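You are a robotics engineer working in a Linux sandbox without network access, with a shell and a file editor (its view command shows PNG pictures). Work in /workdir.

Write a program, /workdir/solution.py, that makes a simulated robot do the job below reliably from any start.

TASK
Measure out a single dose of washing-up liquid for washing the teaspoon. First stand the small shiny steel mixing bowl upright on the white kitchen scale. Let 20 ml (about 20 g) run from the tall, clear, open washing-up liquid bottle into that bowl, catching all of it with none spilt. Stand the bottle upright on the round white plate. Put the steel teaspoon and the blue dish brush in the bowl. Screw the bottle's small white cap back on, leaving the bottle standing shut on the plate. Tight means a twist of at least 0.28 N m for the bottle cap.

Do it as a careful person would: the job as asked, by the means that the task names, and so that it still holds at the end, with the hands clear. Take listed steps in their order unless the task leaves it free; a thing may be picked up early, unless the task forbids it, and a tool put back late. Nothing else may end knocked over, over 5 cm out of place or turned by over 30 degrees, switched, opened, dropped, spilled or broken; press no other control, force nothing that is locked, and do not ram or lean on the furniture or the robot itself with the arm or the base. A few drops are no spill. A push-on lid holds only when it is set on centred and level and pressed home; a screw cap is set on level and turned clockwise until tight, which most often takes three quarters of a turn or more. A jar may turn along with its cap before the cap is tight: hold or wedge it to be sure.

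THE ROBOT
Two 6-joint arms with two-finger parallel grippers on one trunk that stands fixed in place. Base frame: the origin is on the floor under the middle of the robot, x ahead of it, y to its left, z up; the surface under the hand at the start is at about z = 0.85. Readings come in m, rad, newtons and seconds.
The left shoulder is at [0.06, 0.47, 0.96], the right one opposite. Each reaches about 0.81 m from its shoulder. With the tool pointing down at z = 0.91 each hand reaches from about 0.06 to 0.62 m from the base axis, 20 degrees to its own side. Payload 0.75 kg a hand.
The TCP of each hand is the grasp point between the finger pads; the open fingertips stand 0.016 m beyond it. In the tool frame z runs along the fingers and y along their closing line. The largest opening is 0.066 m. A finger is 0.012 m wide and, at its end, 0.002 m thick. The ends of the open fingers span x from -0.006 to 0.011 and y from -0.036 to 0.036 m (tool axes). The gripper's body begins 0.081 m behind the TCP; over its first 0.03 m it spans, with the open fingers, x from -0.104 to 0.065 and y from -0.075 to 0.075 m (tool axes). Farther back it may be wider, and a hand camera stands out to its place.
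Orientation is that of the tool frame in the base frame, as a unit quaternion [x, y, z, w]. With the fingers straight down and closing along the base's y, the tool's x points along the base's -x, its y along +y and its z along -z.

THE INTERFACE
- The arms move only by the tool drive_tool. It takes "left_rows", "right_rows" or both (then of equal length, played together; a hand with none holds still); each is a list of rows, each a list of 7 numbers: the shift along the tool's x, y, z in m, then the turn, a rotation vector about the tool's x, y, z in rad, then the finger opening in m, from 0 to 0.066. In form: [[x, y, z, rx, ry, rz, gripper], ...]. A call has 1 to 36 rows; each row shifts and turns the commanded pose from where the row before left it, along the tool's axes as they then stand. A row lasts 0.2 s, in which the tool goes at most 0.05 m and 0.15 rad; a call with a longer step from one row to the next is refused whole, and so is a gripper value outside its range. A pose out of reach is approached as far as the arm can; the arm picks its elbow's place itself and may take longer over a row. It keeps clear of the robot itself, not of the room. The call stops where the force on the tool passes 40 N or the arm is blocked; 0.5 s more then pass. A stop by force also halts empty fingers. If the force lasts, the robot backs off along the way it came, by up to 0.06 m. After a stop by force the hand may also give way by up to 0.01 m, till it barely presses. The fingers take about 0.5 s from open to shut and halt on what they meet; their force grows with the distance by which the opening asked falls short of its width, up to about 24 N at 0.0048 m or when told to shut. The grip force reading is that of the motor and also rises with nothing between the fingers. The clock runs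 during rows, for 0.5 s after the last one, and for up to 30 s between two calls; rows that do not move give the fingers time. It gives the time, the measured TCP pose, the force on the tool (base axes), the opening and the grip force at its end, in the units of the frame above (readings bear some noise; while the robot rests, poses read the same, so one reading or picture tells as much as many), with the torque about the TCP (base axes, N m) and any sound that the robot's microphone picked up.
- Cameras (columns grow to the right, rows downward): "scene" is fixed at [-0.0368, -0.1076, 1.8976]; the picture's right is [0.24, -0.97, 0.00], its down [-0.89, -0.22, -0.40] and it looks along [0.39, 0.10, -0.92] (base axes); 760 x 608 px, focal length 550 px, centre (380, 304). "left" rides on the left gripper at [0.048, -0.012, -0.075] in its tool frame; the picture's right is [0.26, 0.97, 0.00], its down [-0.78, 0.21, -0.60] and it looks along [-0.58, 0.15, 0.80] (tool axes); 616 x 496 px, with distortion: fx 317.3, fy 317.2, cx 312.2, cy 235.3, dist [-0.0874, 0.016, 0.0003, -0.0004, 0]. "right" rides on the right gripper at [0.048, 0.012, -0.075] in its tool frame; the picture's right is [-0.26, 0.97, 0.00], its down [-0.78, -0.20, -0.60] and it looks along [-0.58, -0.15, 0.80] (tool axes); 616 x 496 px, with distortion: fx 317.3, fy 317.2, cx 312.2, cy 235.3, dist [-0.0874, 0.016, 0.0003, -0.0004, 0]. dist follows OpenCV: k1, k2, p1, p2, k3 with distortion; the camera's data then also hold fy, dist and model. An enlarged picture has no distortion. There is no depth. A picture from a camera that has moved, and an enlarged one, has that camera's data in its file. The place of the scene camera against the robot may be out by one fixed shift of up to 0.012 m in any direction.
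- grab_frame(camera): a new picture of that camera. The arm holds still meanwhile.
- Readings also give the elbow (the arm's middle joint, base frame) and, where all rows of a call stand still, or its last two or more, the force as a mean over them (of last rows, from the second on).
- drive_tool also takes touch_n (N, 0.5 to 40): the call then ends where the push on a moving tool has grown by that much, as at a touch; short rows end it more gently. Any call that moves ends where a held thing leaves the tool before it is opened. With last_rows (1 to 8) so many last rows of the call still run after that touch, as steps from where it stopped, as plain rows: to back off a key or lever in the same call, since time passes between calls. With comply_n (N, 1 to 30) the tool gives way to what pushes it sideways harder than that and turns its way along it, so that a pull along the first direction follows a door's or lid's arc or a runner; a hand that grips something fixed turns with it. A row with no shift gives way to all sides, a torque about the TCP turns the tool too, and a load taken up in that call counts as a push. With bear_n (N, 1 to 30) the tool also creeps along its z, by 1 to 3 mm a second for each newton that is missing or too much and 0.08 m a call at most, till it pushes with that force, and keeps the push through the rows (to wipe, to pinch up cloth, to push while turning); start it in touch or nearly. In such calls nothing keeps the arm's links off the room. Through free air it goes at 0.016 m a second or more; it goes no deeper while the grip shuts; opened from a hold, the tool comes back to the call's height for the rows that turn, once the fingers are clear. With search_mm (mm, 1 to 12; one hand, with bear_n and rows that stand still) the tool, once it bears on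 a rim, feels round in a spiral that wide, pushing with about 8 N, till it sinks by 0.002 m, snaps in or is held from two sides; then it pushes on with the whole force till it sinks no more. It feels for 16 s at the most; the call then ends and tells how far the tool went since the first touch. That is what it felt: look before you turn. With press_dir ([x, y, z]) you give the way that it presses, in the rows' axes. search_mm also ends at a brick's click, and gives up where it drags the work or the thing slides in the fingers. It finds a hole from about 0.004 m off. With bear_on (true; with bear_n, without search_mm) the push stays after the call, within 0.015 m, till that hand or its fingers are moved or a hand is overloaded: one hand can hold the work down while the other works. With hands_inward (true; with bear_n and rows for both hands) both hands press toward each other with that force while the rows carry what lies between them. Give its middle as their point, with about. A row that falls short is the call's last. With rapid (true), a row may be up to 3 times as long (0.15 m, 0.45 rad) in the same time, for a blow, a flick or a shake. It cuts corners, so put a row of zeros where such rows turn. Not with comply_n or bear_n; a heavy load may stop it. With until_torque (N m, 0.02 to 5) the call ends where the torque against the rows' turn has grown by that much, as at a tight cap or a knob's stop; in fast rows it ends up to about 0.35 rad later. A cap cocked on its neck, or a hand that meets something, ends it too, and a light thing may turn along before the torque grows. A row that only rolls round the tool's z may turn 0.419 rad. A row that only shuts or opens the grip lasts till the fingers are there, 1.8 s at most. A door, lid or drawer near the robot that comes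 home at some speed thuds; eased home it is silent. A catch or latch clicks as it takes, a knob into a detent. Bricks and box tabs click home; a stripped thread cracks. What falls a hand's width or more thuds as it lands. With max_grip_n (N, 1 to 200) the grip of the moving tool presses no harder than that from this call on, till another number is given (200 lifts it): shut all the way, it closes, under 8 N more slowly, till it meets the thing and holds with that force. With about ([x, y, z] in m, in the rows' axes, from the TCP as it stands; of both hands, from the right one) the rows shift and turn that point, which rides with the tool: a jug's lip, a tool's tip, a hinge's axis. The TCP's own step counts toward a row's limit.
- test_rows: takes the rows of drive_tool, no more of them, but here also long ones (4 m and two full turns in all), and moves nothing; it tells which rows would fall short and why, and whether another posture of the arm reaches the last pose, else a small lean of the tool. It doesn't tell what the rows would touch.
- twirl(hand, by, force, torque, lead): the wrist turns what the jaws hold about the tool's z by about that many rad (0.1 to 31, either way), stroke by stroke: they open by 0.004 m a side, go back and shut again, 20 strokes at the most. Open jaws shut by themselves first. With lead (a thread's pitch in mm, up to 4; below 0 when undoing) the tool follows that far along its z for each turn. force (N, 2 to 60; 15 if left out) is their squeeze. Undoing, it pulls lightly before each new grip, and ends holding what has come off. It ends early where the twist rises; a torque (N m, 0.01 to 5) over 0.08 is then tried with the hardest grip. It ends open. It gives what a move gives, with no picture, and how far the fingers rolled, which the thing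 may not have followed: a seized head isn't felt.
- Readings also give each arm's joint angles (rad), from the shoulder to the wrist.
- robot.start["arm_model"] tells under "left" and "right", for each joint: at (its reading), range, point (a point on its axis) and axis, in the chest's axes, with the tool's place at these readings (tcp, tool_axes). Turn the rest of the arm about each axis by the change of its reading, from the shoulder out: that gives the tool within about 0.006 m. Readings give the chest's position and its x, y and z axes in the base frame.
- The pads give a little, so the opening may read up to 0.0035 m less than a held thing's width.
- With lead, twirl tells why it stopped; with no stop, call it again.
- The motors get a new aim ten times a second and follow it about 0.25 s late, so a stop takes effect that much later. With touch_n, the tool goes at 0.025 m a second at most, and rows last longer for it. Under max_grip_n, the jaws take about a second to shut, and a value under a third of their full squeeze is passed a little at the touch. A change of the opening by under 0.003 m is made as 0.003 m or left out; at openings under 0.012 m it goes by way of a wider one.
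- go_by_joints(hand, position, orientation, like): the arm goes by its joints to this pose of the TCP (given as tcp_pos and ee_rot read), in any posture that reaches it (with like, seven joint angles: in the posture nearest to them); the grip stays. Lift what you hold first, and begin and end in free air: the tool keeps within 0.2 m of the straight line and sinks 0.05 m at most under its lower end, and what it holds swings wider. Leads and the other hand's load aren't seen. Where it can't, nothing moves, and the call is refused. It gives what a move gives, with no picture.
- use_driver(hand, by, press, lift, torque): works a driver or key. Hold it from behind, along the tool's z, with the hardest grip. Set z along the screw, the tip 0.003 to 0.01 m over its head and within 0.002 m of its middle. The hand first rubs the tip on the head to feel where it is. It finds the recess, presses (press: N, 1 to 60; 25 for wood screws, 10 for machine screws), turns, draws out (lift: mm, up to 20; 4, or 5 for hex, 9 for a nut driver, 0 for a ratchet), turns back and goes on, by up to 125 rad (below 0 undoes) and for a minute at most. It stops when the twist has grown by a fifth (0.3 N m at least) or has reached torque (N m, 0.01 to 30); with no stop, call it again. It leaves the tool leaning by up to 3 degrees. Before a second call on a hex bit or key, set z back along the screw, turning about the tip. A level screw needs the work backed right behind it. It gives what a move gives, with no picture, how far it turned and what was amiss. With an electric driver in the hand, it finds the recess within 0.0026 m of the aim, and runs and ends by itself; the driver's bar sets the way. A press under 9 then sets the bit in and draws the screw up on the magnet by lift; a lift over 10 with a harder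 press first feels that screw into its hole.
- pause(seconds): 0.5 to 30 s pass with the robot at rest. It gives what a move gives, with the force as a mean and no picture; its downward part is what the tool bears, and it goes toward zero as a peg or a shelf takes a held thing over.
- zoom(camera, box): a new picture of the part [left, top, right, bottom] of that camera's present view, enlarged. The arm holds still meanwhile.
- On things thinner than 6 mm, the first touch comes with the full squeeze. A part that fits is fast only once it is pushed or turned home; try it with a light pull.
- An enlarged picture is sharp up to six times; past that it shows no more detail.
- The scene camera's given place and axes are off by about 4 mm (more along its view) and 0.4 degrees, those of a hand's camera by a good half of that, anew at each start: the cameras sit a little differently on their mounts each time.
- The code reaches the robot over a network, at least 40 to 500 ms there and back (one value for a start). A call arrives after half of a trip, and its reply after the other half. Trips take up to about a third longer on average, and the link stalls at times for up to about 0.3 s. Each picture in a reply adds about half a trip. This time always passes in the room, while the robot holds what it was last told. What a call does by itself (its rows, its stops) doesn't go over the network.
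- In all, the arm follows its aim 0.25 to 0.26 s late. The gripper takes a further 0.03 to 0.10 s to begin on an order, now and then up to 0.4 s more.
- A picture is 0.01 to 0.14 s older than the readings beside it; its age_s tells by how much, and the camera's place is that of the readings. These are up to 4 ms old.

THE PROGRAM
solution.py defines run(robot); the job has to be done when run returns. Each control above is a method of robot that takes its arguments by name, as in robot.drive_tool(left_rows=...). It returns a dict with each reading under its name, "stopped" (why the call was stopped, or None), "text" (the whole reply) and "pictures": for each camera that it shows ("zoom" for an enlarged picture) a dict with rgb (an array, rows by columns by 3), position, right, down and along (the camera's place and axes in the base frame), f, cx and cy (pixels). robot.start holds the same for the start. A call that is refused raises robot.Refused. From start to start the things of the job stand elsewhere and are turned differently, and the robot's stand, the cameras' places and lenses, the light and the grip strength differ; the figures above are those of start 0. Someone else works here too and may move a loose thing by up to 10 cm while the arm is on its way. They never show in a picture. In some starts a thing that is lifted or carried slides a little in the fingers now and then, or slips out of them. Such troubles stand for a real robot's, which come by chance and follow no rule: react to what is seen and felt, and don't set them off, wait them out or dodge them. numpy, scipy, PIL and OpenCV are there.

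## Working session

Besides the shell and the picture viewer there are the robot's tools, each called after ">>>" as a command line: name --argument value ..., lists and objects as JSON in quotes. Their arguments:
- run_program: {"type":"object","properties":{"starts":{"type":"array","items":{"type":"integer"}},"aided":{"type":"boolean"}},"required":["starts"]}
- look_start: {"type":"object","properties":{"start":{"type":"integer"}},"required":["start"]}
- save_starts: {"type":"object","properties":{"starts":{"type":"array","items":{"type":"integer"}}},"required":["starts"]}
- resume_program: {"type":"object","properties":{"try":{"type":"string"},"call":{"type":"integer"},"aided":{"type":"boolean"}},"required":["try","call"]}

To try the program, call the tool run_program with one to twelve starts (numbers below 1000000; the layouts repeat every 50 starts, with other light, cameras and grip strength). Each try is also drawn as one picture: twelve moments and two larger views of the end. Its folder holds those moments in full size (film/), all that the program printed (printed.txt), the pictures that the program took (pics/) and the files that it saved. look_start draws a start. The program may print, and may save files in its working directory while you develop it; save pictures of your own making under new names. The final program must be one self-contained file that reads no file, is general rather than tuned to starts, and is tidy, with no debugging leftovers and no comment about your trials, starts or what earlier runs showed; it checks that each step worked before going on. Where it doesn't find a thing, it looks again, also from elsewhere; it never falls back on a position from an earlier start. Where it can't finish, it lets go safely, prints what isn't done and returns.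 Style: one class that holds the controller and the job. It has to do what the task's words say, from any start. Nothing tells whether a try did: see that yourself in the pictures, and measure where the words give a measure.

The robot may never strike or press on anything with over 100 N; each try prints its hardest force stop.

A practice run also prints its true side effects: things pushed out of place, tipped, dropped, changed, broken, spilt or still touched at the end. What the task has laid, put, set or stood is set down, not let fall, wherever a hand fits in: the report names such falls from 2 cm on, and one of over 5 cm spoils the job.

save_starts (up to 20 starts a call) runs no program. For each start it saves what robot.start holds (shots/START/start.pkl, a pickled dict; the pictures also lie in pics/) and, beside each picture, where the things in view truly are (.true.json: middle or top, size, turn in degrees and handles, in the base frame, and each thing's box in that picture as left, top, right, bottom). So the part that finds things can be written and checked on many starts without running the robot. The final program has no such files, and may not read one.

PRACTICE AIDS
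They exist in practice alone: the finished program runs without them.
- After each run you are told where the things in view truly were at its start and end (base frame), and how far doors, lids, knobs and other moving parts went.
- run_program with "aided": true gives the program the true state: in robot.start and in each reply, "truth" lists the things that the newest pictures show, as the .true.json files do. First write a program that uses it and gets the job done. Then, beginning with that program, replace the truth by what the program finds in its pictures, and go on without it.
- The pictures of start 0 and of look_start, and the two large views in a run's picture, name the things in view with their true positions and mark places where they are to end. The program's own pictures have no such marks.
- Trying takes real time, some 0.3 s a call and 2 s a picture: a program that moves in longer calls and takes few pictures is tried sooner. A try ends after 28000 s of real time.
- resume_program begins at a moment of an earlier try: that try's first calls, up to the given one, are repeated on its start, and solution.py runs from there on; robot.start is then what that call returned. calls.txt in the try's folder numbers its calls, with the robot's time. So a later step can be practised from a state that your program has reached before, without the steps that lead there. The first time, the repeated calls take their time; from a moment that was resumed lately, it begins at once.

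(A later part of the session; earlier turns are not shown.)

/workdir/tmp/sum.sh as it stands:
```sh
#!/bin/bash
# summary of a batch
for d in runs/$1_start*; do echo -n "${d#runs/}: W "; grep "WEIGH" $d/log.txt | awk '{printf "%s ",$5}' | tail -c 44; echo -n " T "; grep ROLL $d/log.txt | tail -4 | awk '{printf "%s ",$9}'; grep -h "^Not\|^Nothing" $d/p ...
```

>>> run_program --starts '[286,302,305,309,311,314,319,322,325,330,334,337]' --aided true

```text
start 286: the program ran to its end; ended at 911 s after 573 calls; force stops 0; side effects: none; picture: runs/065_start286/film.png
truly, at the start (base frame, m): steel mixing bowl middle [0.51, 0.28, 0.9], turned -90.0 degrees; kitchen scale pan top [0.568, 0.07, 0.868], turned -90.0 degrees; washing-up liquid bottle middle [0.515, -0.15, 0.997], turned 175.0 degrees; side plate middle [0.39, -0.322, 0.86], turned -2.0 degrees; teaspoon middle [0.338, -0.074, 0.857], turned 36.0 degrees; dish brush middle [0.35, 0.23, 0.87], turned -90.0 degrees; wire brush middle [0.595, 0.419, 0.87], turned -86.0 degrees; faceted glass middle [0.62, -0.61, 0.895], turned -90.0 degrees
truly, at the end (base frame, m): steel mixing bowl middle [0.561, 0.066, 0.918], turned -94.0 degrees; kitchen scale pan top [0.568, 0.07, 0.868], turned -90.0 degrees; washing-up liquid bottle middle [0.383, -0.323, 1.003], turned -76.0 degrees; side plate middle [0.387, -0.321, 0.86], turned -11.0 degrees; teaspoon middle [0.574, 0.061, 0.9], turned 134.0 degrees; dish brush middle [0.609, 0.048, 0.954], turned 172.0 degrees; bottle cap middle [0.383, -0.323, 1.152], turned 179.0 degrees
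truly, parts that move: kitchen scale tare button slides from 0 (shut) to 2 (open) mm: -0 at the start, -0 to -0 on the way, -0 at the end; left hot plate heat dial turns from 210 (shut) to 0 (open) degrees: 210 at the start, 210 to 210 on the way, 210 at the end; right hot plate heat dial turns from 210 (shut) to 0 (open) degrees: 210 at the start, 210 to 210 on the way, 210 at the end; timer dial turns from 0 (shut) to 355 (open) degrees: 0 at the start, 0 to 0 on the way, 0 at the end
g 288 173 search:plate/scene

start 302: the program ran to its end; ended at 687 s after 434 calls; force stops 1, the hardest at 40 N; side effects: none; picture: runs/065_start302/film.png
truly, at the start (base frame, m): steel mixing bowl middle [0.51, 0.38, 0.9], turned -90.0 degrees; kitchen scale pan top [0.568, 0.17, 0.868], turned -90.0 degrees; washing-up liquid bottle middle [0.524, 0.007, 0.997], turned -135.0 degrees; side plate middle [0.403, -0.196, 0.86], turned 19.0 degrees; teaspoon middle [0.337, 0.093, 0.857], turned -48.0 degrees; dish brush middle [0.35, 0.33, 0.87], turned -90.0 degrees; wire brush middle [0.595, 0.519, 0.87], turned -86.0 degrees; faceted glass middle [0.62, -0.51, 0.895], turned -90.0 degrees
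truly, at the end (base frame, m): steel mixing bowl middle [0.57, 0.174, 0.918], turned -85.0 degrees; kitchen scale pan top [0.568, 0.17, 0.868], turned -90.0 degrees; washing-up liquid bottle middle [0.4, -0.201, 1.003], turned 120.0 degrees; side plate middle [0.399, -0.202, 0.86], turned 20.0 degrees; teaspoon middle [0.557, 0.181, 0.899], turned -9.0 degrees; dish brush middle [0.607, 0.209, 0.952], turned -141.0 degrees
truly, parts that move: kitchen scale tare button slides from 0 (shut) to 2 (open) mm: -0 at the start, -0 to -0 on the way, -0 at the end; left hot plate heat dial turns from 210 (shut) to 0 (open) degrees: 210 at the start, 210 to 210 on the way, 210 at the end; right hot plate heat dial turns from 210 (shut) to 0 (open) degrees: 210 at the start, 210 to 210 on the way, 210 at the end; timer dial turns from 0 (shut) to 355 (open) degrees: 0 at the start, 0 to 0 on the way, 0 at the end
g 287 173 stop@356 spiral

start 305: the program ran to its end; ended at 654 s after 434 calls; force stops 0; side effects: none; picture: runs/065_start305/film.png
truly, at the start (base frame, m): steel mixing bowl middle [0.51, 0.33, 0.9], turned -90.0 degrees; kitchen scale pan top [0.568, 0.12, 0.868], turned -90.0 degrees; washing-up liquid bottle middle [0.475, -0.071, 0.997], turned 12.0 degrees; side plate middle [0.377, -0.279, 0.86], turned 95.0 degrees; teaspoon middle [0.365, -0.012, 0.857], turned -109.0 degrees; dish brush middle [0.324, 0.368, 0.87], turned 80.0 degrees; wire brush middle [0.595, 0.469, 0.87], turned -86.0 degrees; faceted glass middle [0.62, -0.56, 0.895], turned -90.0 degrees
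truly, at the end (base frame, m): steel mixing bowl middle [0.566, 0.121, 0.918], turned -89.0 degrees; washing-up liquid bottle middle [0.379, -0.28, 1.003], turned 111.0 degrees; side plate middle [0.38, -0.275, 0.86], turned 95.0 degrees; teaspoon middle [0.579, 0.135, 0.899], turned -129.0 degrees; dish brush middle [0.591, 0.076, 0.952], turned 121.0 degrees; bottle cap middle [0.379, -0.28, 1.152], turned 118.0 degrees
truly, parts that move: kitchen scale tare button slides from 0 (shut) to 2 (open) mm: -0 at the start, -0 to -0 on the way, -0 at the end; left hot plate heat dial turns from 210 (shut) to 0 (open) degrees: 210 at the start, 210 to 210 on the way, 210 at the end; right hot plate heat dial turns from 210 (shut) to 0 (open) degrees: 210 at the start, 210 to 210 on the way, 210 at the end; kettle switch turns from 0 (shut) to 14 (open) degrees: 0 at the start, 0 to 0 on the way, 0 at the end; timer dial turns from 0 (shut) to 355 (open) degrees: 0 at the start, 0 to 0 on the way, 0 at the end
g 287 173 stop@257 put_spoon_in@257:the left arm was stopped in row 5 (left hand): the

start 309: the program ran to its end; ended at 593 s after 439 calls; force stops 1, the hardest at 40 N; side effects: none; picture: runs/065_start309/film.png
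truly, at the start (base frame, m): steel mixing bowl middle [0.51, 0.38, 0.9], turned -90.0 degrees; kitchen scale pan top [0.568, 0.17, 0.868], turned -90.0 degrees; washing-up liquid bottle middle [0.448, -0.045, 0.997], turned 119.0 degrees; side plate middle [0.383, -0.247, 0.86], turned -99.0 degrees; teaspoon middle [0.314, 0.069, 0.857], turned -95.0 degrees; dish brush middle [0.336, 0.294, 0.87], turned 74.0 degrees; wire brush middle [0.595, 0.519, 0.87], turned -86.0 degrees; faceted glass middle [0.62, -0.51, 0.895], turned -90.0 degrees
truly, at the end (base frame, m): steel mixing bowl middle [0.571, 0.172, 0.918], turned -86.0 degrees; kitchen scale pan top [0.568, 0.17, 0.868], turned -90.0 degrees; washing-up liquid bottle middle [0.389, -0.26, 1.003], turned -63.0 degrees; side plate middle [0.383, -0.247, 0.86], turned -99.0 degrees; teaspoon middle [0.571, 0.194, 0.9], turned -63.0 degrees; dish brush middle [0.602, 0.13, 0.952], turned 135.0 degrees; bottle cap middle [0.389, -0.26, 1.152], turned 155.0 degrees
truly, parts that move: kitchen scale tare button slides from 0 (shut) to 2 (open) mm: -0 at the start, -0 to -0 on the way, -0 at the end; left hot plate heat dial turns from 210 (shut) to 0 (open) degrees: 210 at the start, 210 to 210 on the way, 210 at the end; right hot plate heat dial turns from 210 (shut) to 0 (open) degrees: 210 at the start, 210 to 210 on the way, 210 at the end; kettle switch turns from 0 (shut) to 14 (open) degrees: 0 at the start, 0 to 0 on the way, 0 at the end; timer dial turns from 0 (shut) to 355 (open) degrees: 0 at the start, 0 to 0 on the way, 0 at the end
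g 286 173 stop@231 search:brush/scene search:bottle/scene search:bottle/scene search:bottle/scene search:bottle/scene search:bottle/scene search:bottle/scene search:bottle/right

start 311: the program ran to its end; ended at 649 s after 431 calls; force stops 0; side effects: none; picture: runs/065_start311/film.png
truly, at the start (base frame, m): steel mixing bowl middle [0.56, 0.28, 0.9], turned -90.0 degrees; kitchen scale pan top [0.618, 0.07, 0.868], turned -90.0 degrees; washing-up liquid bottle middle [0.604, -0.078, 0.997], turned 73.0 degrees; side plate middle [0.484, -0.256, 0.86], turned -1.0 degrees; teaspoon middle [0.424, -0.035, 0.857], turned 57.0 degrees; dish brush middle [0.389, 0.192, 0.87], turned -95.0 degrees
truly, at the end (base frame, m): steel mixing bowl middle [0.617, 0.087, 0.918], turned -90.0 degrees; kitchen scale pan top [0.618, 0.07, 0.868], turned -90.0 degrees; washing-up liquid bottle middle [0.483, -0.255, 1.003], turned -61.0 degrees; side plate middle [0.485, -0.258, 0.86], turned -9.0 degrees; teaspoon middle [0.637, 0.073, 0.902], turned -172.0 degrees; dish brush middle [0.666, 0.087, 0.954], turned 176.0 degrees
truly, parts that move: kitchen scale tare button slides from 0 (shut) to 2 (open) mm: -0 at the start, -0 to -0 on the way, -0 at the end; left hot plate heat dial turns from 210 (shut) to 0 (open) degrees: 210 at the start, 210 to 210 on the way, 210 at the end; right hot plate heat dial turns from 210 (shut) to 0 (open) degrees: 210 at the start, 210 to 210 on the way, 210 at the end; timer dial turns from 0 (shut) to 355 (open) degrees: 0 at the start, 0 to 0 on the way, 0 at the end
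g 288 173

start 314: the program ran to its end; ended at 655 s after 419 calls; force stops 0; side effects: none; picture: runs/065_start314/film.png
truly, at the start (base frame, m): steel mixing bowl middle [0.51, 0.33, 0.9], turned -90.0 degrees; kitchen scale pan top [0.568, 0.12, 0.868], turned -90.0 degrees; washing-up liquid bottle middle [0.567, -0.056, 0.997], turned -42.0 degrees; side plate middle [0.421, -0.311, 0.86], turned 1.0 degrees; teaspoon middle [0.363, 0.017, 0.857], turned 74.0 degrees; dish brush middle [0.349, 0.399, 0.87], turned 99.0 degrees; wire brush middle [0.595, 0.469, 0.87], turned -86.0 degrees; faceted glass middle [0.62, -0.56, 0.895], turned -90.0 degrees
truly, at the end (base frame, m): steel mixing bowl middle [0.566, 0.122, 0.918], turned -89.0 degrees; kitchen scale pan top [0.568, 0.12, 0.868], turned -90.0 degrees; washing-up liquid bottle middle [0.42, -0.309, 1.003], turned 113.0 degrees; side plate middle [0.421, -0.309, 0.86], turned -8.0 degrees; teaspoon middle [0.566, 0.098, 0.9], turned 121.0 degrees; dish brush middle [0.599, 0.084, 0.954], turned 133.0 degrees; bottle cap middle [0.42, -0.309, 1.152], turned 147.0 degrees
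truly, parts that move: kitchen scale tare button slides from 0 (shut) to 2 (open) mm: -0 at the start, -0 to -0 on the way, -0 at the end; left hot plate heat dial turns from 210 (shut) to 0 (open) degrees: 210 at the start, 210 to 210 on the way, 210 at the end; right hot plate heat dial turns from 210 (shut) to 0 (open) degrees: 210 at the start, 210 to 210 on the way, 210 at the end; timer dial turns from 0 (shut) to 355 (open) degrees: 0 at the start, 0 to 0 on the way, 0 at the end
g 286 173

start 319: the program ran to its end; ended at 698 s after 414 calls; force stops 0; side effects: none; picture: runs/065_start319/film.png
truly, at the start (base frame, m): steel mixing bowl middle [0.51, 0.28, 0.9], turned -90.0 degrees; kitchen scale pan top [0.568, 0.07, 0.868], turned -90.0 degrees; washing-up liquid bottle middle [0.394, -0.074, 0.997], turned 146.0 degrees; side plate middle [0.389, -0.33, 0.86], turned 112.0 degrees; teaspoon middle [0.344, 0.037, 0.857], turned -3.0 degrees; dish brush middle [0.364, 0.288, 0.87], turned 92.0 degrees; wire brush middle [0.595, 0.419, 0.87], turned -86.0 degrees; faceted glass middle [0.62, -0.61, 0.895], turned -90.0 degrees
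truly, at the end (base frame, m): steel mixing bowl middle [0.561, 0.066, 0.918], turned -92.0 degrees; kitchen scale pan top [0.568, 0.07, 0.868], turned -90.0 degrees; washing-up liquid bottle middle [0.384, -0.331, 1.003], turned -74.0 degrees; side plate middle [0.388, -0.329, 0.86], turned 97.0 degrees; teaspoon middle [0.543, 0.065, 0.899], turned -21.0 degrees; dish brush middle [0.589, 0.022, 0.952], turned 117.0 degrees; bottle cap middle [0.384, -0.331, 1.152], turned 174.0 degrees
truly, parts that move: kitchen scale tare button slides from 0 (shut) to 2 (open) mm: -0 at the start, -0 to -0 on the way, -0 at the end; left hot plate heat dial turns from 210 (shut) to 0 (open) degrees: 210 at the start, 210 to 210 on the way, 210 at the end; right hot plate heat dial turns from 210 (shut) to 0 (open) degrees: 210 at the start, 210 to 210 on the way, 210 at the end; timer dial turns from 0 (shut) to 355 (open) degrees: 0 at the start, 0 to 0 on the way, 0 at the end
g 286 173

start 322: the program ran to its end; ended at 600 s after 400 calls; force stops 0; side effects: none; picture: runs/065_start322/film.png
truly, at the start (base frame, m): steel mixing bowl middle [0.56, 0.33, 0.9], turned -90.0 degrees; kitchen scale pan top [0.618, 0.12, 0.868], turned -90.0 degrees; washing-up liquid bottle middle [0.464, -0.058, 0.997], turned -126.0 degrees; side plate middle [0.423, -0.278, 0.86], turned 91.0 degrees; teaspoon middle [0.372, 0.031, 0.857], turned 79.0 degrees; dish brush middle [0.388, 0.337, 0.87], turned 79.0 degrees
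truly, at the end (base frame, m): steel mixing bowl middle [0.618, 0.123, 0.918], turned -88.0 degrees; kitchen scale pan top [0.618, 0.12, 0.868], turned -90.0 degrees; washing-up liquid bottle middle [0.427, -0.28, 1.003], turned 127.0 degrees; side plate middle [0.42, -0.278, 0.86], turned 81.0 degrees; teaspoon middle [0.632, 0.107, 0.899], turned 105.0 degrees; dish brush middle [0.67, 0.128, 0.952], turned -180.0 degrees; bottle cap middle [0.427, -0.28, 1.152], turned 178.0 degrees
truly, parts that move: kitchen scale tare button slides from 0 (shut) to 2 (open) mm: -0 at the start, -0 to -0 on the way, -0 at the end; left hot plate heat dial turns from 210 (shut) to 0 (open) degrees: 210 at the start, 210 to 210 on the way, 210 at the end; right hot plate heat dial turns from 210 (shut) to 0 (open) degrees: 210 at the start, 210 to 210 on the way, 210 at the end; timer dial turns from 0 (shut) to 355 (open) degrees: 0 at the start, 0 to 0 on the way, 0 at the end
g 286 173

start 325: the program ran to its end; ended at 717 s after 429 calls; force stops 0; side effects: teaspoon was let fall 2 cm into its place; picture: runs/065_start325/film.png
truly, at the start (base frame, m): steel mixing bowl middle [0.51, 0.23, 0.9], turned -90.0 degrees; kitchen scale pan top [0.568, 0.02, 0.868], turned -90.0 degrees; washing-up liquid bottle middle [0.603, -0.148, 0.997], turned 44.0 degrees; side plate middle [0.433, -0.43, 0.86], turned -99.0 degrees; teaspoon middle [0.347, -0.132, 0.857], turned -35.0 degrees; dish brush middle [0.332, 0.147, 0.87], turned -91.0 degrees; wire brush middle [0.595, 0.369, 0.87], turned -86.0 degrees; bottle cap middle [0.57, -0.28, 0.872], turned -90.0 degrees
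truly, at the end (base frame, m): steel mixing bowl middle [0.567, 0.016, 0.918], turned -105.0 degrees; washing-up liquid bottle middle [0.427, -0.428, 1.003], turned 106.0 degrees; side plate middle [0.435, -0.427, 0.86], turned -106.0 degrees; teaspoon middle [0.557, 0.0, 0.899], turned 49.0 degrees; dish brush middle [0.618, 0.017, 0.952], turned -178.0 degrees; bottle cap middle [0.427, -0.428, 1.152], turned 176.0 degrees
truly, parts that move: kitchen scale tare button slides from 0 (shut) to 2 (open) mm: -0 at the start, -0 to -0 on the way, -0 at the end; spray bottle trigger turns from 0 (shut) to 20 (open) degrees: -0 at the start, -0 to -0 on the way, -0 at the end; right hot plate heat dial turns from 210 (shut) to 0 (open) degrees: 210 at the start, 210 to 210 on the way, 210 at the end; left hot plate heat dial turns from 210 (shut) to 0 (open) degrees: 210 at the start, 210 to 210 on the way, 210 at the end; timer dial turns from 0 (shut) to 355 (open) degrees: 0 at the start, 0 to 0 on the way, 0 at the end
g 287 173 stop@369 spiral

start 330: the program ran to its end; ended at 707 s after 419 calls; force stops 0; side effects: none; picture: runs/065_start330/film.png
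truly, at the start (base frame, m): steel mixing bowl middle [0.51, 0.38, 0.9], turned -90.0 degrees; kitchen scale pan top [0.568, 0.17, 0.868], turned -90.0 degrees; washing-up liquid bottle middle [0.562, 0.009, 0.997], turned -107.0 degrees; side plate middle [0.392, -0.187, 0.86], turned -175.0 degrees; teaspoon middle [0.425, 0.022, 0.857], turned -158.0 degrees; dish brush middle [0.356, 0.364, 0.87], turned 85.0 degrees; wire brush middle [0.595, 0.519, 0.87], turned -86.0 degrees; faceted glass middle [0.62, -0.51, 0.895], turned -90.0 degrees
truly, at the end (base frame, m): steel mixing bowl middle [0.57, 0.186, 0.918], turned -81.0 degrees; kitchen scale pan top [0.568, 0.17, 0.868], turned -90.0 degrees; washing-up liquid bottle middle [0.408, -0.099, 1.003], turned -73.0 degrees; side plate middle [0.416, -0.1, 0.86], turned -161.0 degrees; teaspoon middle [0.566, 0.172, 0.902], turned -177.0 degrees; dish brush middle [0.597, 0.141, 0.952], turned 116.0 degrees
truly, parts that move: kitchen scale tare button slides from 0 (shut) to 2 (open) mm: -0 at the start, -0 to -0 on the way, -0 at the end; left hot plate heat dial turns from 210 (shut) to 0 (open) degrees: 210 at the start, 210 to 210 on the way, 210 at the end; right hot plate heat dial turns from 210 (shut) to 0 (open) degrees: 210 at the start, 210 to 210 on the way, 210 at the end; timer dial turns from 0 (shut) to 355 (open) degrees: 0 at the start, 0 to 0 on the way, 0 at the end
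g 287 173 search:plate/scene

start 334: the program ran to its end; ended at 577 s after 399 calls; force stops 0; side effects: none; picture: runs/065_start334/film.png
truly, at the start (base frame, m): steel mixing bowl middle [0.56, 0.28, 0.9], turned -90.0 degrees; kitchen scale pan top [0.618, 0.07, 0.868], turned -90.0 degrees; washing-up liquid bottle middle [0.507, -0.097, 0.997], turned -74.0 degrees; side plate middle [0.457, -0.3, 0.86], turned -84.0 degrees; teaspoon middle [0.403, -0.023, 0.857], turned -77.0 degrees; dish brush middle [0.383, 0.277, 0.87], turned 105.0 degrees
truly, at the end (base frame, m): steel mixing bowl middle [0.615, 0.067, 0.918], turned -92.0 degrees; washing-up liquid bottle middle [0.46, -0.295, 1.003], turned 118.0 degrees; side plate middle [0.457, -0.297, 0.86], turned -93.0 degrees; teaspoon middle [0.632, 0.079, 0.899], turned -126.0 degrees; dish brush middle [0.634, 0.019, 0.952], turned 116.0 degrees; bottle cap middle [0.46, -0.295, 1.152], turned 161.0 degrees
truly, parts that move: kitchen scale tare button slides from 0 (shut) to 2 (open) mm: -0 at the start, -0 to -0 on the way, -0 at the end; right hot plate heat dial turns from 210 (shut) to 0 (open) degrees: 210 at the start, 210 to 210 on the way, 210 at the end; left hot plate heat dial turns from 210 (shut) to 0 (open) degrees: 210 at the start, 210 to 210 on the way, 210 at the end; timer dial turns from 0 (shut) to 355 (open) degrees: 0 at the start, 0 to 0 on the way, 0 at the end
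g 286 173

start 337: the program ran to its end; ended at 751 s after 406 calls; force stops 0; side effects: none; picture: runs/065_start337/film.png
truly, at the start (base frame, m): steel mixing bowl middle [0.46, 0.28, 0.9], turned -90.0 degrees; kitchen scale pan top [0.518, 0.07, 0.868], turned -90.0 degrees; washing-up liquid bottle middle [0.516, -0.115, 0.997], turned -104.0 degrees; side plate middle [0.344, -0.376, 0.86], turned -28.0 degrees; teaspoon middle [0.299, 0.03, 0.857], turned -31.0 degrees; dish brush middle [0.289, 0.235, 0.87], turned -102.0 degrees; wire brush middle [0.545, 0.419, 0.87], turned -86.0 degrees; faceted glass middle [0.57, -0.61, 0.895], turned -90.0 degrees; bottle cap middle [0.52, -0.23, 0.872], turned -90.0 degrees; rusty scourer middle [0.58, 0.62, 0.86], turned -90.0 degrees
truly, at the end (base frame, m): steel mixing bowl middle [0.514, 0.065, 0.918], turned -93.0 degrees; kitchen scale pan top [0.518, 0.07, 0.868], turned -90.0 degrees; washing-up liquid bottle middle [0.335, -0.377, 1.003], turned -82.0 degrees; side plate middle [0.342, -0.375, 0.86], turned -31.0 degrees; teaspoon middle [0.5, 0.074, 0.9], turned -6.0 degrees; dish brush middle [0.565, 0.078, 0.952], turned -160.0 degrees; bottle cap middle [0.335, -0.377, 1.152], turned 174.0 degrees
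truly, parts that move: kitchen scale tare button slides from 0 (shut) to 2 (open) mm: -0 at the start, -0 to -0 on the way, -0 at the end; left hot plate heat dial turns from 210 (shut) to 0 (open) degrees: 210 at the start, 210 to 210 on the way, 210 at the end; right hot plate heat dial turns from 210 (shut) to 0 (open) degrees: 210 at the start, 210 to 210 on the way, 210 at the end; timer dial turns from 0 (shut) to 355 (open) degrees: 0 at the start, 0 to 0 on the way, 0 at the end; kettle lid turns from 0 (shut) to 82 (open) degrees: -0 at the start, -0 to -0 on the way, -0 at the end
g 286 173
```

```bash
cd /workdir; tmp/sum.sh 065; cat tmp/endcrop.py; ./py tmp/endcrop.py 065_start302 065_start311 065_start330 065_start309; grep -n "LOCATE bottle\|SEARCH bottle\|STEP" runs/065_start309/log.txt | tail -42 | cut -c1-140
```

```text
065_start286: W 173 173 176 179 182 186 191 194 194 218 288  T 0.41 0.47 0.49 0.58 
065_start302: W 173 173 176 179 181 185 189 192 192 216 287  T 0.31 0.39 0.43 0.53 
065_start305: W 173 174 177 181 185 189 193 193 193 217 287  T 0.38 0.46 0.50 0.58 
065_start309: W 173 173 175 179 182 184 187 192 192 216 286  T 0.55 0.57 0.41 0.38 
065_start311: W 173 173 175 179 182 186 190 193 194 218 288  T 0.33 0.45 0.48 0.58 
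065_start314: W 173 173 179 183 187 189 191 192 192 216 286  T 0.34 0.43 0.50 0.58 
065_start319: W 173 173 173 178 183 186 190 192 192 216 286  T 0.51 0.50 0.51 0.59 
065_start322: W 173 173 174 177 182 186 190 192 192 216 286  T 0.26 0.34 0.45 0.58 
065_start325: W 173 173 176 181 183 186 190 193 193 217 287  T 0.28 0.41 0.48 0.57 
065_start330: W 173 175 177 181 185 188 191 193 193 217 287  T 0.49 0.55 0.54 0.66 
065_start334: W 173 173 179 185 188 190 190 192 192 216 286  T 0.45 0.51 0.50 0.53 
065_start337: W 173 173 173 176 181 185 189 192 192 216 286  T 0.46 0.53 0.52 0.57 
import sys, glob
from PIL import Image
ims=[]
for d in sys.argv[1:]:
    f=sorted(glob.glob(f"runs/{d}/film/11_*s.png"))[-1]
    im=Image.open(f).convert("RGB")
    w,h=im.size
    ims.append(im.resize((560,448),Image.LANCZOS))
cols=min(3,len(ims)); rows=-(-len(ims)//cols)
m=Image.new("RGB",(560*cols,448*rows))
for k,im in enumerate(ims): m.paste(im,(560*(k%cols),448*(k//cols)))
m.save("tmp/m.png")
353:[394 549.0 r1041] LOCATE bottle scene fit 0.23 LOW [ 0.6015  0.1338  0.85   -0.15  ] moved 2.5 off [212.5 393.8] 54.4 v394_scene.pkl 1.0
354:[394 549.0 r1041] SEARCH bottle scene -0.16
355:[397 549.0 r1046] LOCATE bottle scene fit 0.15 LOW [ 0.384  -0.313   0.85   -0.2177] moved 17.4 off [ -5. -53.] 50.5 v397_scene.pkl 1.6s
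356:[398 549.0 r1047] LOCATE bottle scene fit 0.20 LOW [ 0.4287 -0.2368  0.856  -1.3494] moved 1.5 off [39.7 23.2] -14.3 v398_scene.pkl 0.9s
357:[399 549.0 r1048] LOCATE bottle scene fit 0.14 LOW [ 0.3849 -0.1232  0.85    0.1713] moved 0.3 off [ -4.1 136.8] 72.8 v399_scene.pkl 0.9
358:[400 549.0 r1049] LOCATE bottle scene fit 0.10 LOW [ 0.3351 -0.1416  0.85    1.1549] moved 16.8 off [-53.9 118.4] -50.8 v400_scene.pkl 0
359:[401 549.0 r1050] LOCATE bottle scene fit 0.14 LOW [ 0.3824 -0.312   0.85   -0.0677] moved 15.1 off [ -6.6 -52. ] 59.1 v401_scene.pkl 1.
360:[402 549.0 r1051] LOCATE bottle scene fit 0.11 LOW [ 0.3594 -0.211   0.856   0.6122] moved 1.5 off [-29.6  49. ] -81.9 v402_scene.pkl 1.
361:[403 549.0 r1052] LOCATE bottle scene fit 0.16 LOW [ 0.3853 -0.1232  0.85    0.2232] moved 7.0 off [ -3.7 136.8] 75.8 v403_scene.pkl 1.0
362:[403 549.0 r1052] SEARCH bottle scene -0.48
363:[406 549.0 r1057] LOCATE bottle scene fit 0.18 LOW [ 0.3093 -0.3474  0.85   -0.05  ] moved 15.1 off [-79.7 -87.4] 60.1 v406_scene.pkl 1.
364:[407 549.0 r1058] LOCATE bottle scene fit 0.09 LOW [ 0.3643 -0.3641  0.85   -0.1713] moved 2.9 off [ -24.7 -104.1] 53.2 v407_scene.pkl 0
365:[408 549.0 r1059] LOCATE bottle scene fit 0.14 LOW [ 0.3171 -0.3937  0.85    2.0216] moved 15.6 off [ -71.9 -133.7] -1.2 v408_scene.pkl 
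366:[409 549.0 r1060] LOCATE bottle scene fit 0.09 LOW [ 0.4696 -0.3325  0.85    0.7122] moved 0.7 off [ 80.6 -72.5] -76.2 v409_scene.pkl 0.
367:[410 549.0 r1061] LOCATE bottle scene fit 0.06 LOW [ 0.3684 -0.4181  0.85   -1.6226] moved 13.9 off [ -20.6 -158.1] -30.0 v410_scene.pkl
368:[411 549.0 r1062] LOCATE bottle scene fit 0.13 LOW [ 0.6043 -0.3773  0.85    0.514 ] moved 0.9 off [ 215.3 -117.3] -87.5 v411_scene.pkl 
369:[412 549.0 r1063] LOCATE bottle scene fit 0.13 LOW [ 0.3369 -0.4408  0.85   -1.1299] moved 17.0 off [ -52.1 -180.8] -1.7 v412_scene.pkl 
370:[412 549.0 r1063] SEARCH bottle scene 0.16
371:[415 549.0 r1068] LOCATE bottle scene fit 0.22 LOW [ 0.522   0.1649  0.85   -0.8067] moved 2.4 off [133.  424.9] 16.8 v415_scene.pkl 2.0
372:[416 549.0 r1069] LOCATE bottle scene fit 0.23 LOW [0.6002 0.1356 0.85   0.05  ] moved 6.4 off [211.2 395.6] 65.9 v416_scene.pkl 1.0s
373:[417 549.0 r1070] LOCATE bottle scene fit 0.20 LOW [ 0.6002  0.1361  0.85   -0.05  ] moved 6.3 off [211.2 396.1] 60.1 v417_scene.pkl 1.0
374:[418 549.0 r1071] LOCATE bottle scene fit 0.20 LOW [ 0.4515  0.1316  0.85   -1.4994] moved 1.7 off [ 62.5 391.6] -22.9 v418_scene.pkl 1.
375:[419 549.0 r1072] LOCATE bottle scene fit 0.14 LOW [ 0.3955  0.124   0.85   -0.075 ] moved 1.5 off [  6.5 384. ] 58.7 v419_scene.pkl 1.0
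376:[420 549.0 r1073] LOCATE bottle scene fit 0.11 LOW [0.3318 0.103  0.85   1.5726] moved 6.2 off [-57.2 363. ] -26.9 v420_scene.pkl 0.9s
377:[421 549.0 r1074] LOCATE bottle scene fit 0.21 LOW [ 0.4515  0.1321  0.85   -1.3744] moved 2.2 off [ 62.5 392.1] -15.8 v421_scene.pkl 0.
378:[421 549.0 r1074] SEARCH bottle scene 0.48
379:[424 549.0 r1079] LOCATE bottle scene fit 0.11 LOW [0.3309 0.4534 0.85   1.6476] moved 4.0 off [-58.1 713.4] -22.6 v424_scene.pkl 1.7s
380:[425 549.0 r1080] LOCATE bottle scene fit 0.12 LOW [ 0.3313  0.4097  0.85   -1.6726] moved 11.3 off [-57.7 669.7] -32.8 v425_scene.pkl 0
381:[426 549.0 r1081] LOCATE bottle scene fit 0.13 LOW [ 0.5343  0.4058  0.85   -0.714 ] moved 1.4 off [145.3 665.8] 22.1 v426_scene.pkl 0.9
382:[427 549.0 r1082] LOCATE bottle scene fit 0.11 LOW [0.3358 0.5214 0.85   1.0549] moved 0.5 off [-53.2 781.4] -56.6 v427_scene.pkl 1.0s
383:[428 549.0 r1083] LOCATE bottle scene fit 0.12 LOW [0.5136 0.3385 0.85   0.3159] moved 11.5 off [124.6 598.5] 81.1 v428_scene.pkl 0.9s
384:[429 549.0 r1084] LOCATE bottle scene fit 0.15 LOW [0.6145 0.4016 0.85   0.9567] moved 1.6 off [225.5 661.6] -62.2 v429_scene.pkl 0.9s
385:[430 549.0 r1085] LOCATE bottle scene fit 0.15 LOW [0.6146 0.4012 0.85   0.9067] moved 1.0 off [225.6 661.2] -65.0 v430_scene.pkl 1.0s
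389:[431 582.6 r1088] SEARCH bottle right None
390:[434 583.7 r1093] LOCATE bottle right fit 0.48 OK [ 0.3901 -0.2574  0.856  -1.1972] moved 5.8 off [1.1 2.6] -5.6 v434_right.pkl 1.7s
391:[434 583.7 r1093] LOCATE bottle right fit 0.44 ok [ 0.3927 -0.2567  0.856  -1.0227] moved 5.5 off [3.7 3.3] 4.4 v434_right.pkl 0.1s
392:[435 583.7 r1094] LOCATE bottle right fit 0.25 LOW [ 0.4657 -0.1955  0.85   -1.3467] moved 5.8 off [76.7 64.5] -14.2 v435_right.pkl 1.0s
393:[436 583.7 r1095] LOCATE bottle right fit 0.26 LOW [ 0.4662 -0.1973  0.85    1.8708] moved 5.4 off [77.2 62.7] -9.8 v436_right.pkl 1.0s
394:[436 583.7 r1095] LOCATE bottle right fit 0.20 LOW [ 0.3578 -0.3167  0.85   -0.4986] moved 2.2 off [-31.2 -56.7] 34.4 v436_right.pkl 0.1
395:[437 583.7 r1096] LOCATE bottle right fit 0.21 LOW [ 0.4994 -0.1673  0.85    1.2722] moved 5.4 off [110.4  92.7] -44.1 v437_right.pkl 1.
396:[437 583.7 r1096] LOCATE bottle right fit 0.20 LOW [ 0.3091 -0.235   0.85    1.4713] moved 1.2 off [-79.9  25. ] -32.7 v437_right.pkl 0.
400:[439 592.6 r1100] ==== STEP return_plate
```

View /workdir/tmp/m.png

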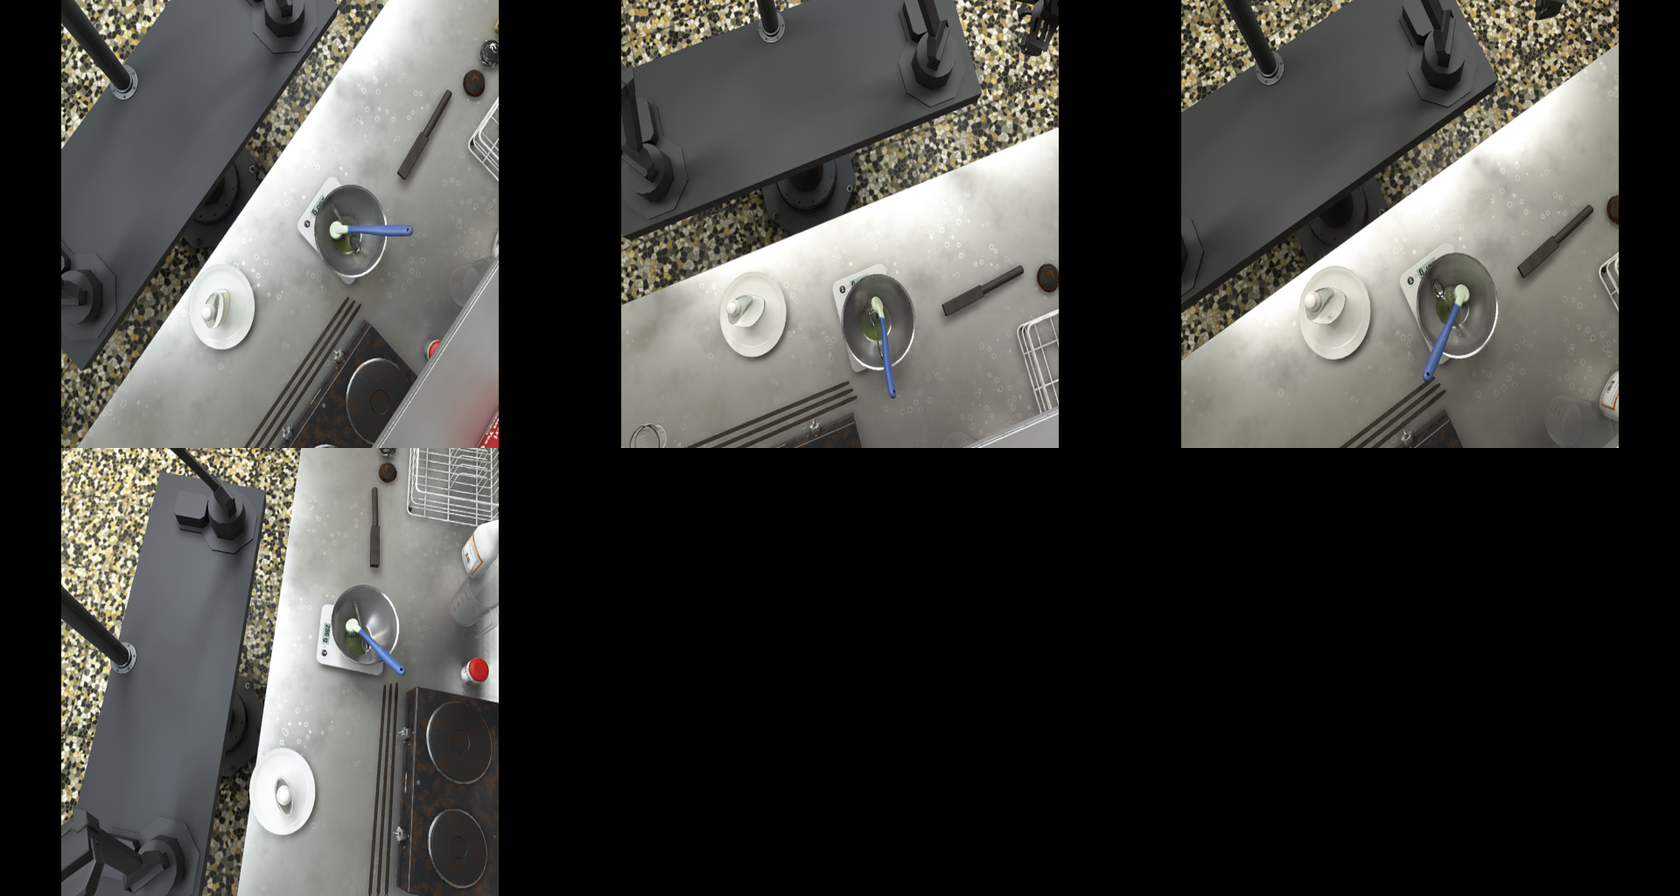

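```bash
cd /workdir; grep -n "ROLL\|LOCATE bottle\|LOCATE cap\|SEARCH bottle\|STEP" runs/065_start309/log.txt | awk -F'[][ ]' '$2>270 && $2<384' | cut -c1-130 | tail -42; grep -n "stopped:" runs/065_start309/log.txt runs/065_start305/log.txt | cut -c1-260
```

```text
247:[285 426.4 r884] LOCATE bottle scene fit 0.76 OK [ 0.3913 -0.2577  0.856   5.1882] moved 0.5 off [3.3 1.3] -1.7 v285_scene.pkl
251:[287 435.2 r890] LOCATE bottle scene fit 0.69 OK [ 0.3913 -0.2577  0.856   5.1632] moved 0.0 off [3.3 1.3] -3.2 v287_scene.pkl
257:[293 442.4 r896] LOCATE bottle scene fit 0.68 OK [ 0.3949 -0.2548  0.856   5.1882] moved 4.6 off [4.9 3.2] -1.7 v293_scene.pkl
260:[296 448.8 r903] LOCATE cap right fit 0.74 OK [ 0.582  -0.3408  0.85   -0.3459] moved 0.5 off [2.  2.2]  v296_right.pkl 0.0s
298:[338 493.7 r959] ROLL 0.20 q6 -2.65 Tz 0.09 left -0.02 p [ 0.3873 -0.2565  1.1515] gap 0.0315
299:[339 494.9 r960] ROLL 0.20 q6 -2.45 Tz 0.08 left 0.01 p [ 0.3873 -0.2565  1.1514] gap 0.0315
300:[340 496.2 r962] ROLL 0.20 q6 -2.25 Tz 0.08 left -0.01 p [ 0.3872 -0.2565  1.1513] gap 0.0315
301:[341 497.4 r963] ROLL 0.20 q6 -2.05 Tz 0.10 left -0.02 p [ 0.3872 -0.2566  1.1513] gap 0.0315
302:[342 498.8 r965] ROLL 0.20 q6 -1.85 Tz 0.06 left -0.06 p [ 0.3872 -0.2568  1.1512] gap 0.0315
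303:[343 500.1 r967] ROLL 0.20 q6 -1.65 Tz 0.13 left -0.05 p [ 0.3871 -0.2571  1.1512] gap 0.0315
304:[344 501.4 r969] ROLL 0.20 q6 -1.45 Tz 0.12 left -0.08 p [ 0.3872 -0.2572  1.151 ] gap 0.0315
305:[345 502.7 r970] ROLL 0.20 q6 -1.25 Tz 0.09 left -0.02 p [ 0.3872 -0.2573  1.1509] gap 0.0315
306:[346 503.9 r972] ROLL 0.20 q6 -1.05 Tz 0.05 left -0.01 p [ 0.3872 -0.2574  1.1507] gap 0.0315
307:[347 505.1 r973] ROLL 0.20 q6 -0.85 Tz 0.06 left -0.03 p [ 0.3874 -0.2578  1.1503] gap 0.0315
308:[348 506.3 r975] ROLL 0.20 q6 -0.65 Tz 0.06 left -0.05 p [ 0.3875 -0.258   1.1503] gap 0.0315
309:[349 507.6 r976] ROLL 0.20 q6 -0.45 Tz -0.01 left -0.05 p [ 0.3877 -0.2583  1.1502] gap 0.0315
310:[350 508.8 r978] ROLL 0.20 q6 -0.25 Tz -0.01 left -0.08 p [ 0.3878 -0.2586  1.1503] gap 0.0315
311:[351 510.1 r979] ROLL 0.20 q6 -0.05 Tz 0.07 left -0.05 p [ 0.3879 -0.2589  1.1501] gap 0.0315
312:[352 511.3 r981] ROLL 0.20 q6 0.15 Tz 0.09 left -0.09 p [ 0.3876 -0.2592  1.1501] gap 0.0315
313:[353 512.5 r982] ROLL 0.20 q6 0.35 Tz 0.03 left -0.10 p [ 0.3874 -0.2594  1.1502] gap 0.0315
314:[354 513.7 r984] ROLL 0.20 q6 0.55 Tz 0.04 left -0.08 p [ 0.3875 -0.2595  1.1502] gap 0.0315
315:[355 515.0 r985] ROLL 0.20 q6 0.75 Tz 0.06 left -0.04 p [ 0.3877 -0.2595  1.1502] gap 0.0315
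316:[356 516.2 r987] ROLL 0.20 q6 0.95 Tz -0.01 left -0.03 p [ 0.3876 -0.2595  1.15  ] gap 0.0315
317:[357 517.7 r988] ROLL 0.20 q6 1.15 Tz 0.04 left -0.08 p [ 0.3877 -0.2594  1.1498] gap 0.0315
318:[358 518.9 r990] ROLL 0.20 q6 1.35 Tz 0.03 left -0.10 p [ 0.3874 -0.2594  1.1497] gap 0.0315
319:[359 520.2 r991] ROLL 0.20 q6 1.54 Tz 0.28 left -0.21 p [ 0.3872 -0.2591  1.1497] gap 0.0315
320:[360 521.0 r992] ROLL 0.07 q6 1.60 Tz 0.30 left -0.32 p [ 0.3871 -0.259   1.1497] gap 0.0315
321:[361 521.8 r993] ROLL 0.07 q6 1.67 Tz 0.41 left -0.35 p [ 0.387  -0.2588  1.1496] gap 0.0315
322:[362 522.8 r994] ROLL 0.07 q6 1.74 Tz 0.37 left -0.37 p [ 0.3869 -0.258   1.1496] gap 0.0315
323:[363 523.6 r995] ROLL 0.07 q6 1.80 Tz 0.52 left -0.45 p [ 0.3868 -0.2573  1.1496] gap 0.0315
324:[364 524.4 r996] ROLL 0.07 q6 1.87 Tz 0.54 left -0.48 p [ 0.3865 -0.2568  1.1496] gap 0.0315
325:[365 525.3 r997] ROLL 0.07 q6 1.94 Tz 0.57 left -0.46 p [ 0.3863 -0.2568  1.1494] gap 0.0315
326:[366 526.1 r998] ROLL 0.07 q6 2.00 Tz 0.55 left -0.50 p [ 0.386  -0.2563  1.1493] gap 0.0317
327:[367 526.9 r999] ROLL 0.07 q6 2.08 Tz 0.57 left -0.43 p [ 0.3861 -0.2565  1.1492] gap 0.0319
328:[368 527.8 r1000] ROLL 0.07 q6 2.15 Tz 0.41 left -0.41 p [ 0.386  -0.2563  1.1492] gap 0.0321
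329:[369 528.8 r1001] ROLL 0.07 q6 2.23 Tz 0.38 left -0.34 p [ 0.3863 -0.2568  1.1493] gap 0.0319
337:[378 549.0 r1019] LOCATE bottle scene fit 0.36 LOW [ 0.3961 -0.2577  0.856   5.4132] moved 4.8 off [7.1 2.3] 13.2 v378_scene.p
338:[378 549.0 r1019] SEARCH bottle scene None
339:[380 549.0 r1024] LOCATE bottle scene fit 0.14 LOW [ 0.3842 -0.3128  0.85   -0.1741] moved 16.3 off [ -4.8 -52.8] 53.0 v380_sc
340:[381 549.0 r1025] LOCATE bottle scene fit 0.16 LOW [ 0.3853 -0.1232  0.85    0.225 ] moved 1.9 off [ -3.7 136.8] 75.9 v381_sce
341:[382 549.0 r1026] LOCATE bottle scene fit 0.23 LOW [ 0.5223  0.165   0.85   -0.7731] moved 1.0 off [133.3 425. ] 18.7 v382_sce
342:[383 549.0 r1027] LOCATE bottle scene fit 0.15 LOW [ 0.3842 -0.3128  0.85   -0.1741] moved 16.3 off [ -4.8 -52.8] 53.0 v383_sc
runs/065_start309/log.txt:191:[231 343.7 r792]    call drive_tool {} stopped: stopped in row 1 (left hand): the force on the tool passed its limit at 40 N (the readings are from  | stops so far: 1, the hardest at 40 N
runs/065_start305/log.txt:214:[257 384.3 r793]    call drive_tool {} stopped: stopped in row 5 (left hand): the held thing left the tool; the commanded pose is now the measured o | 
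```

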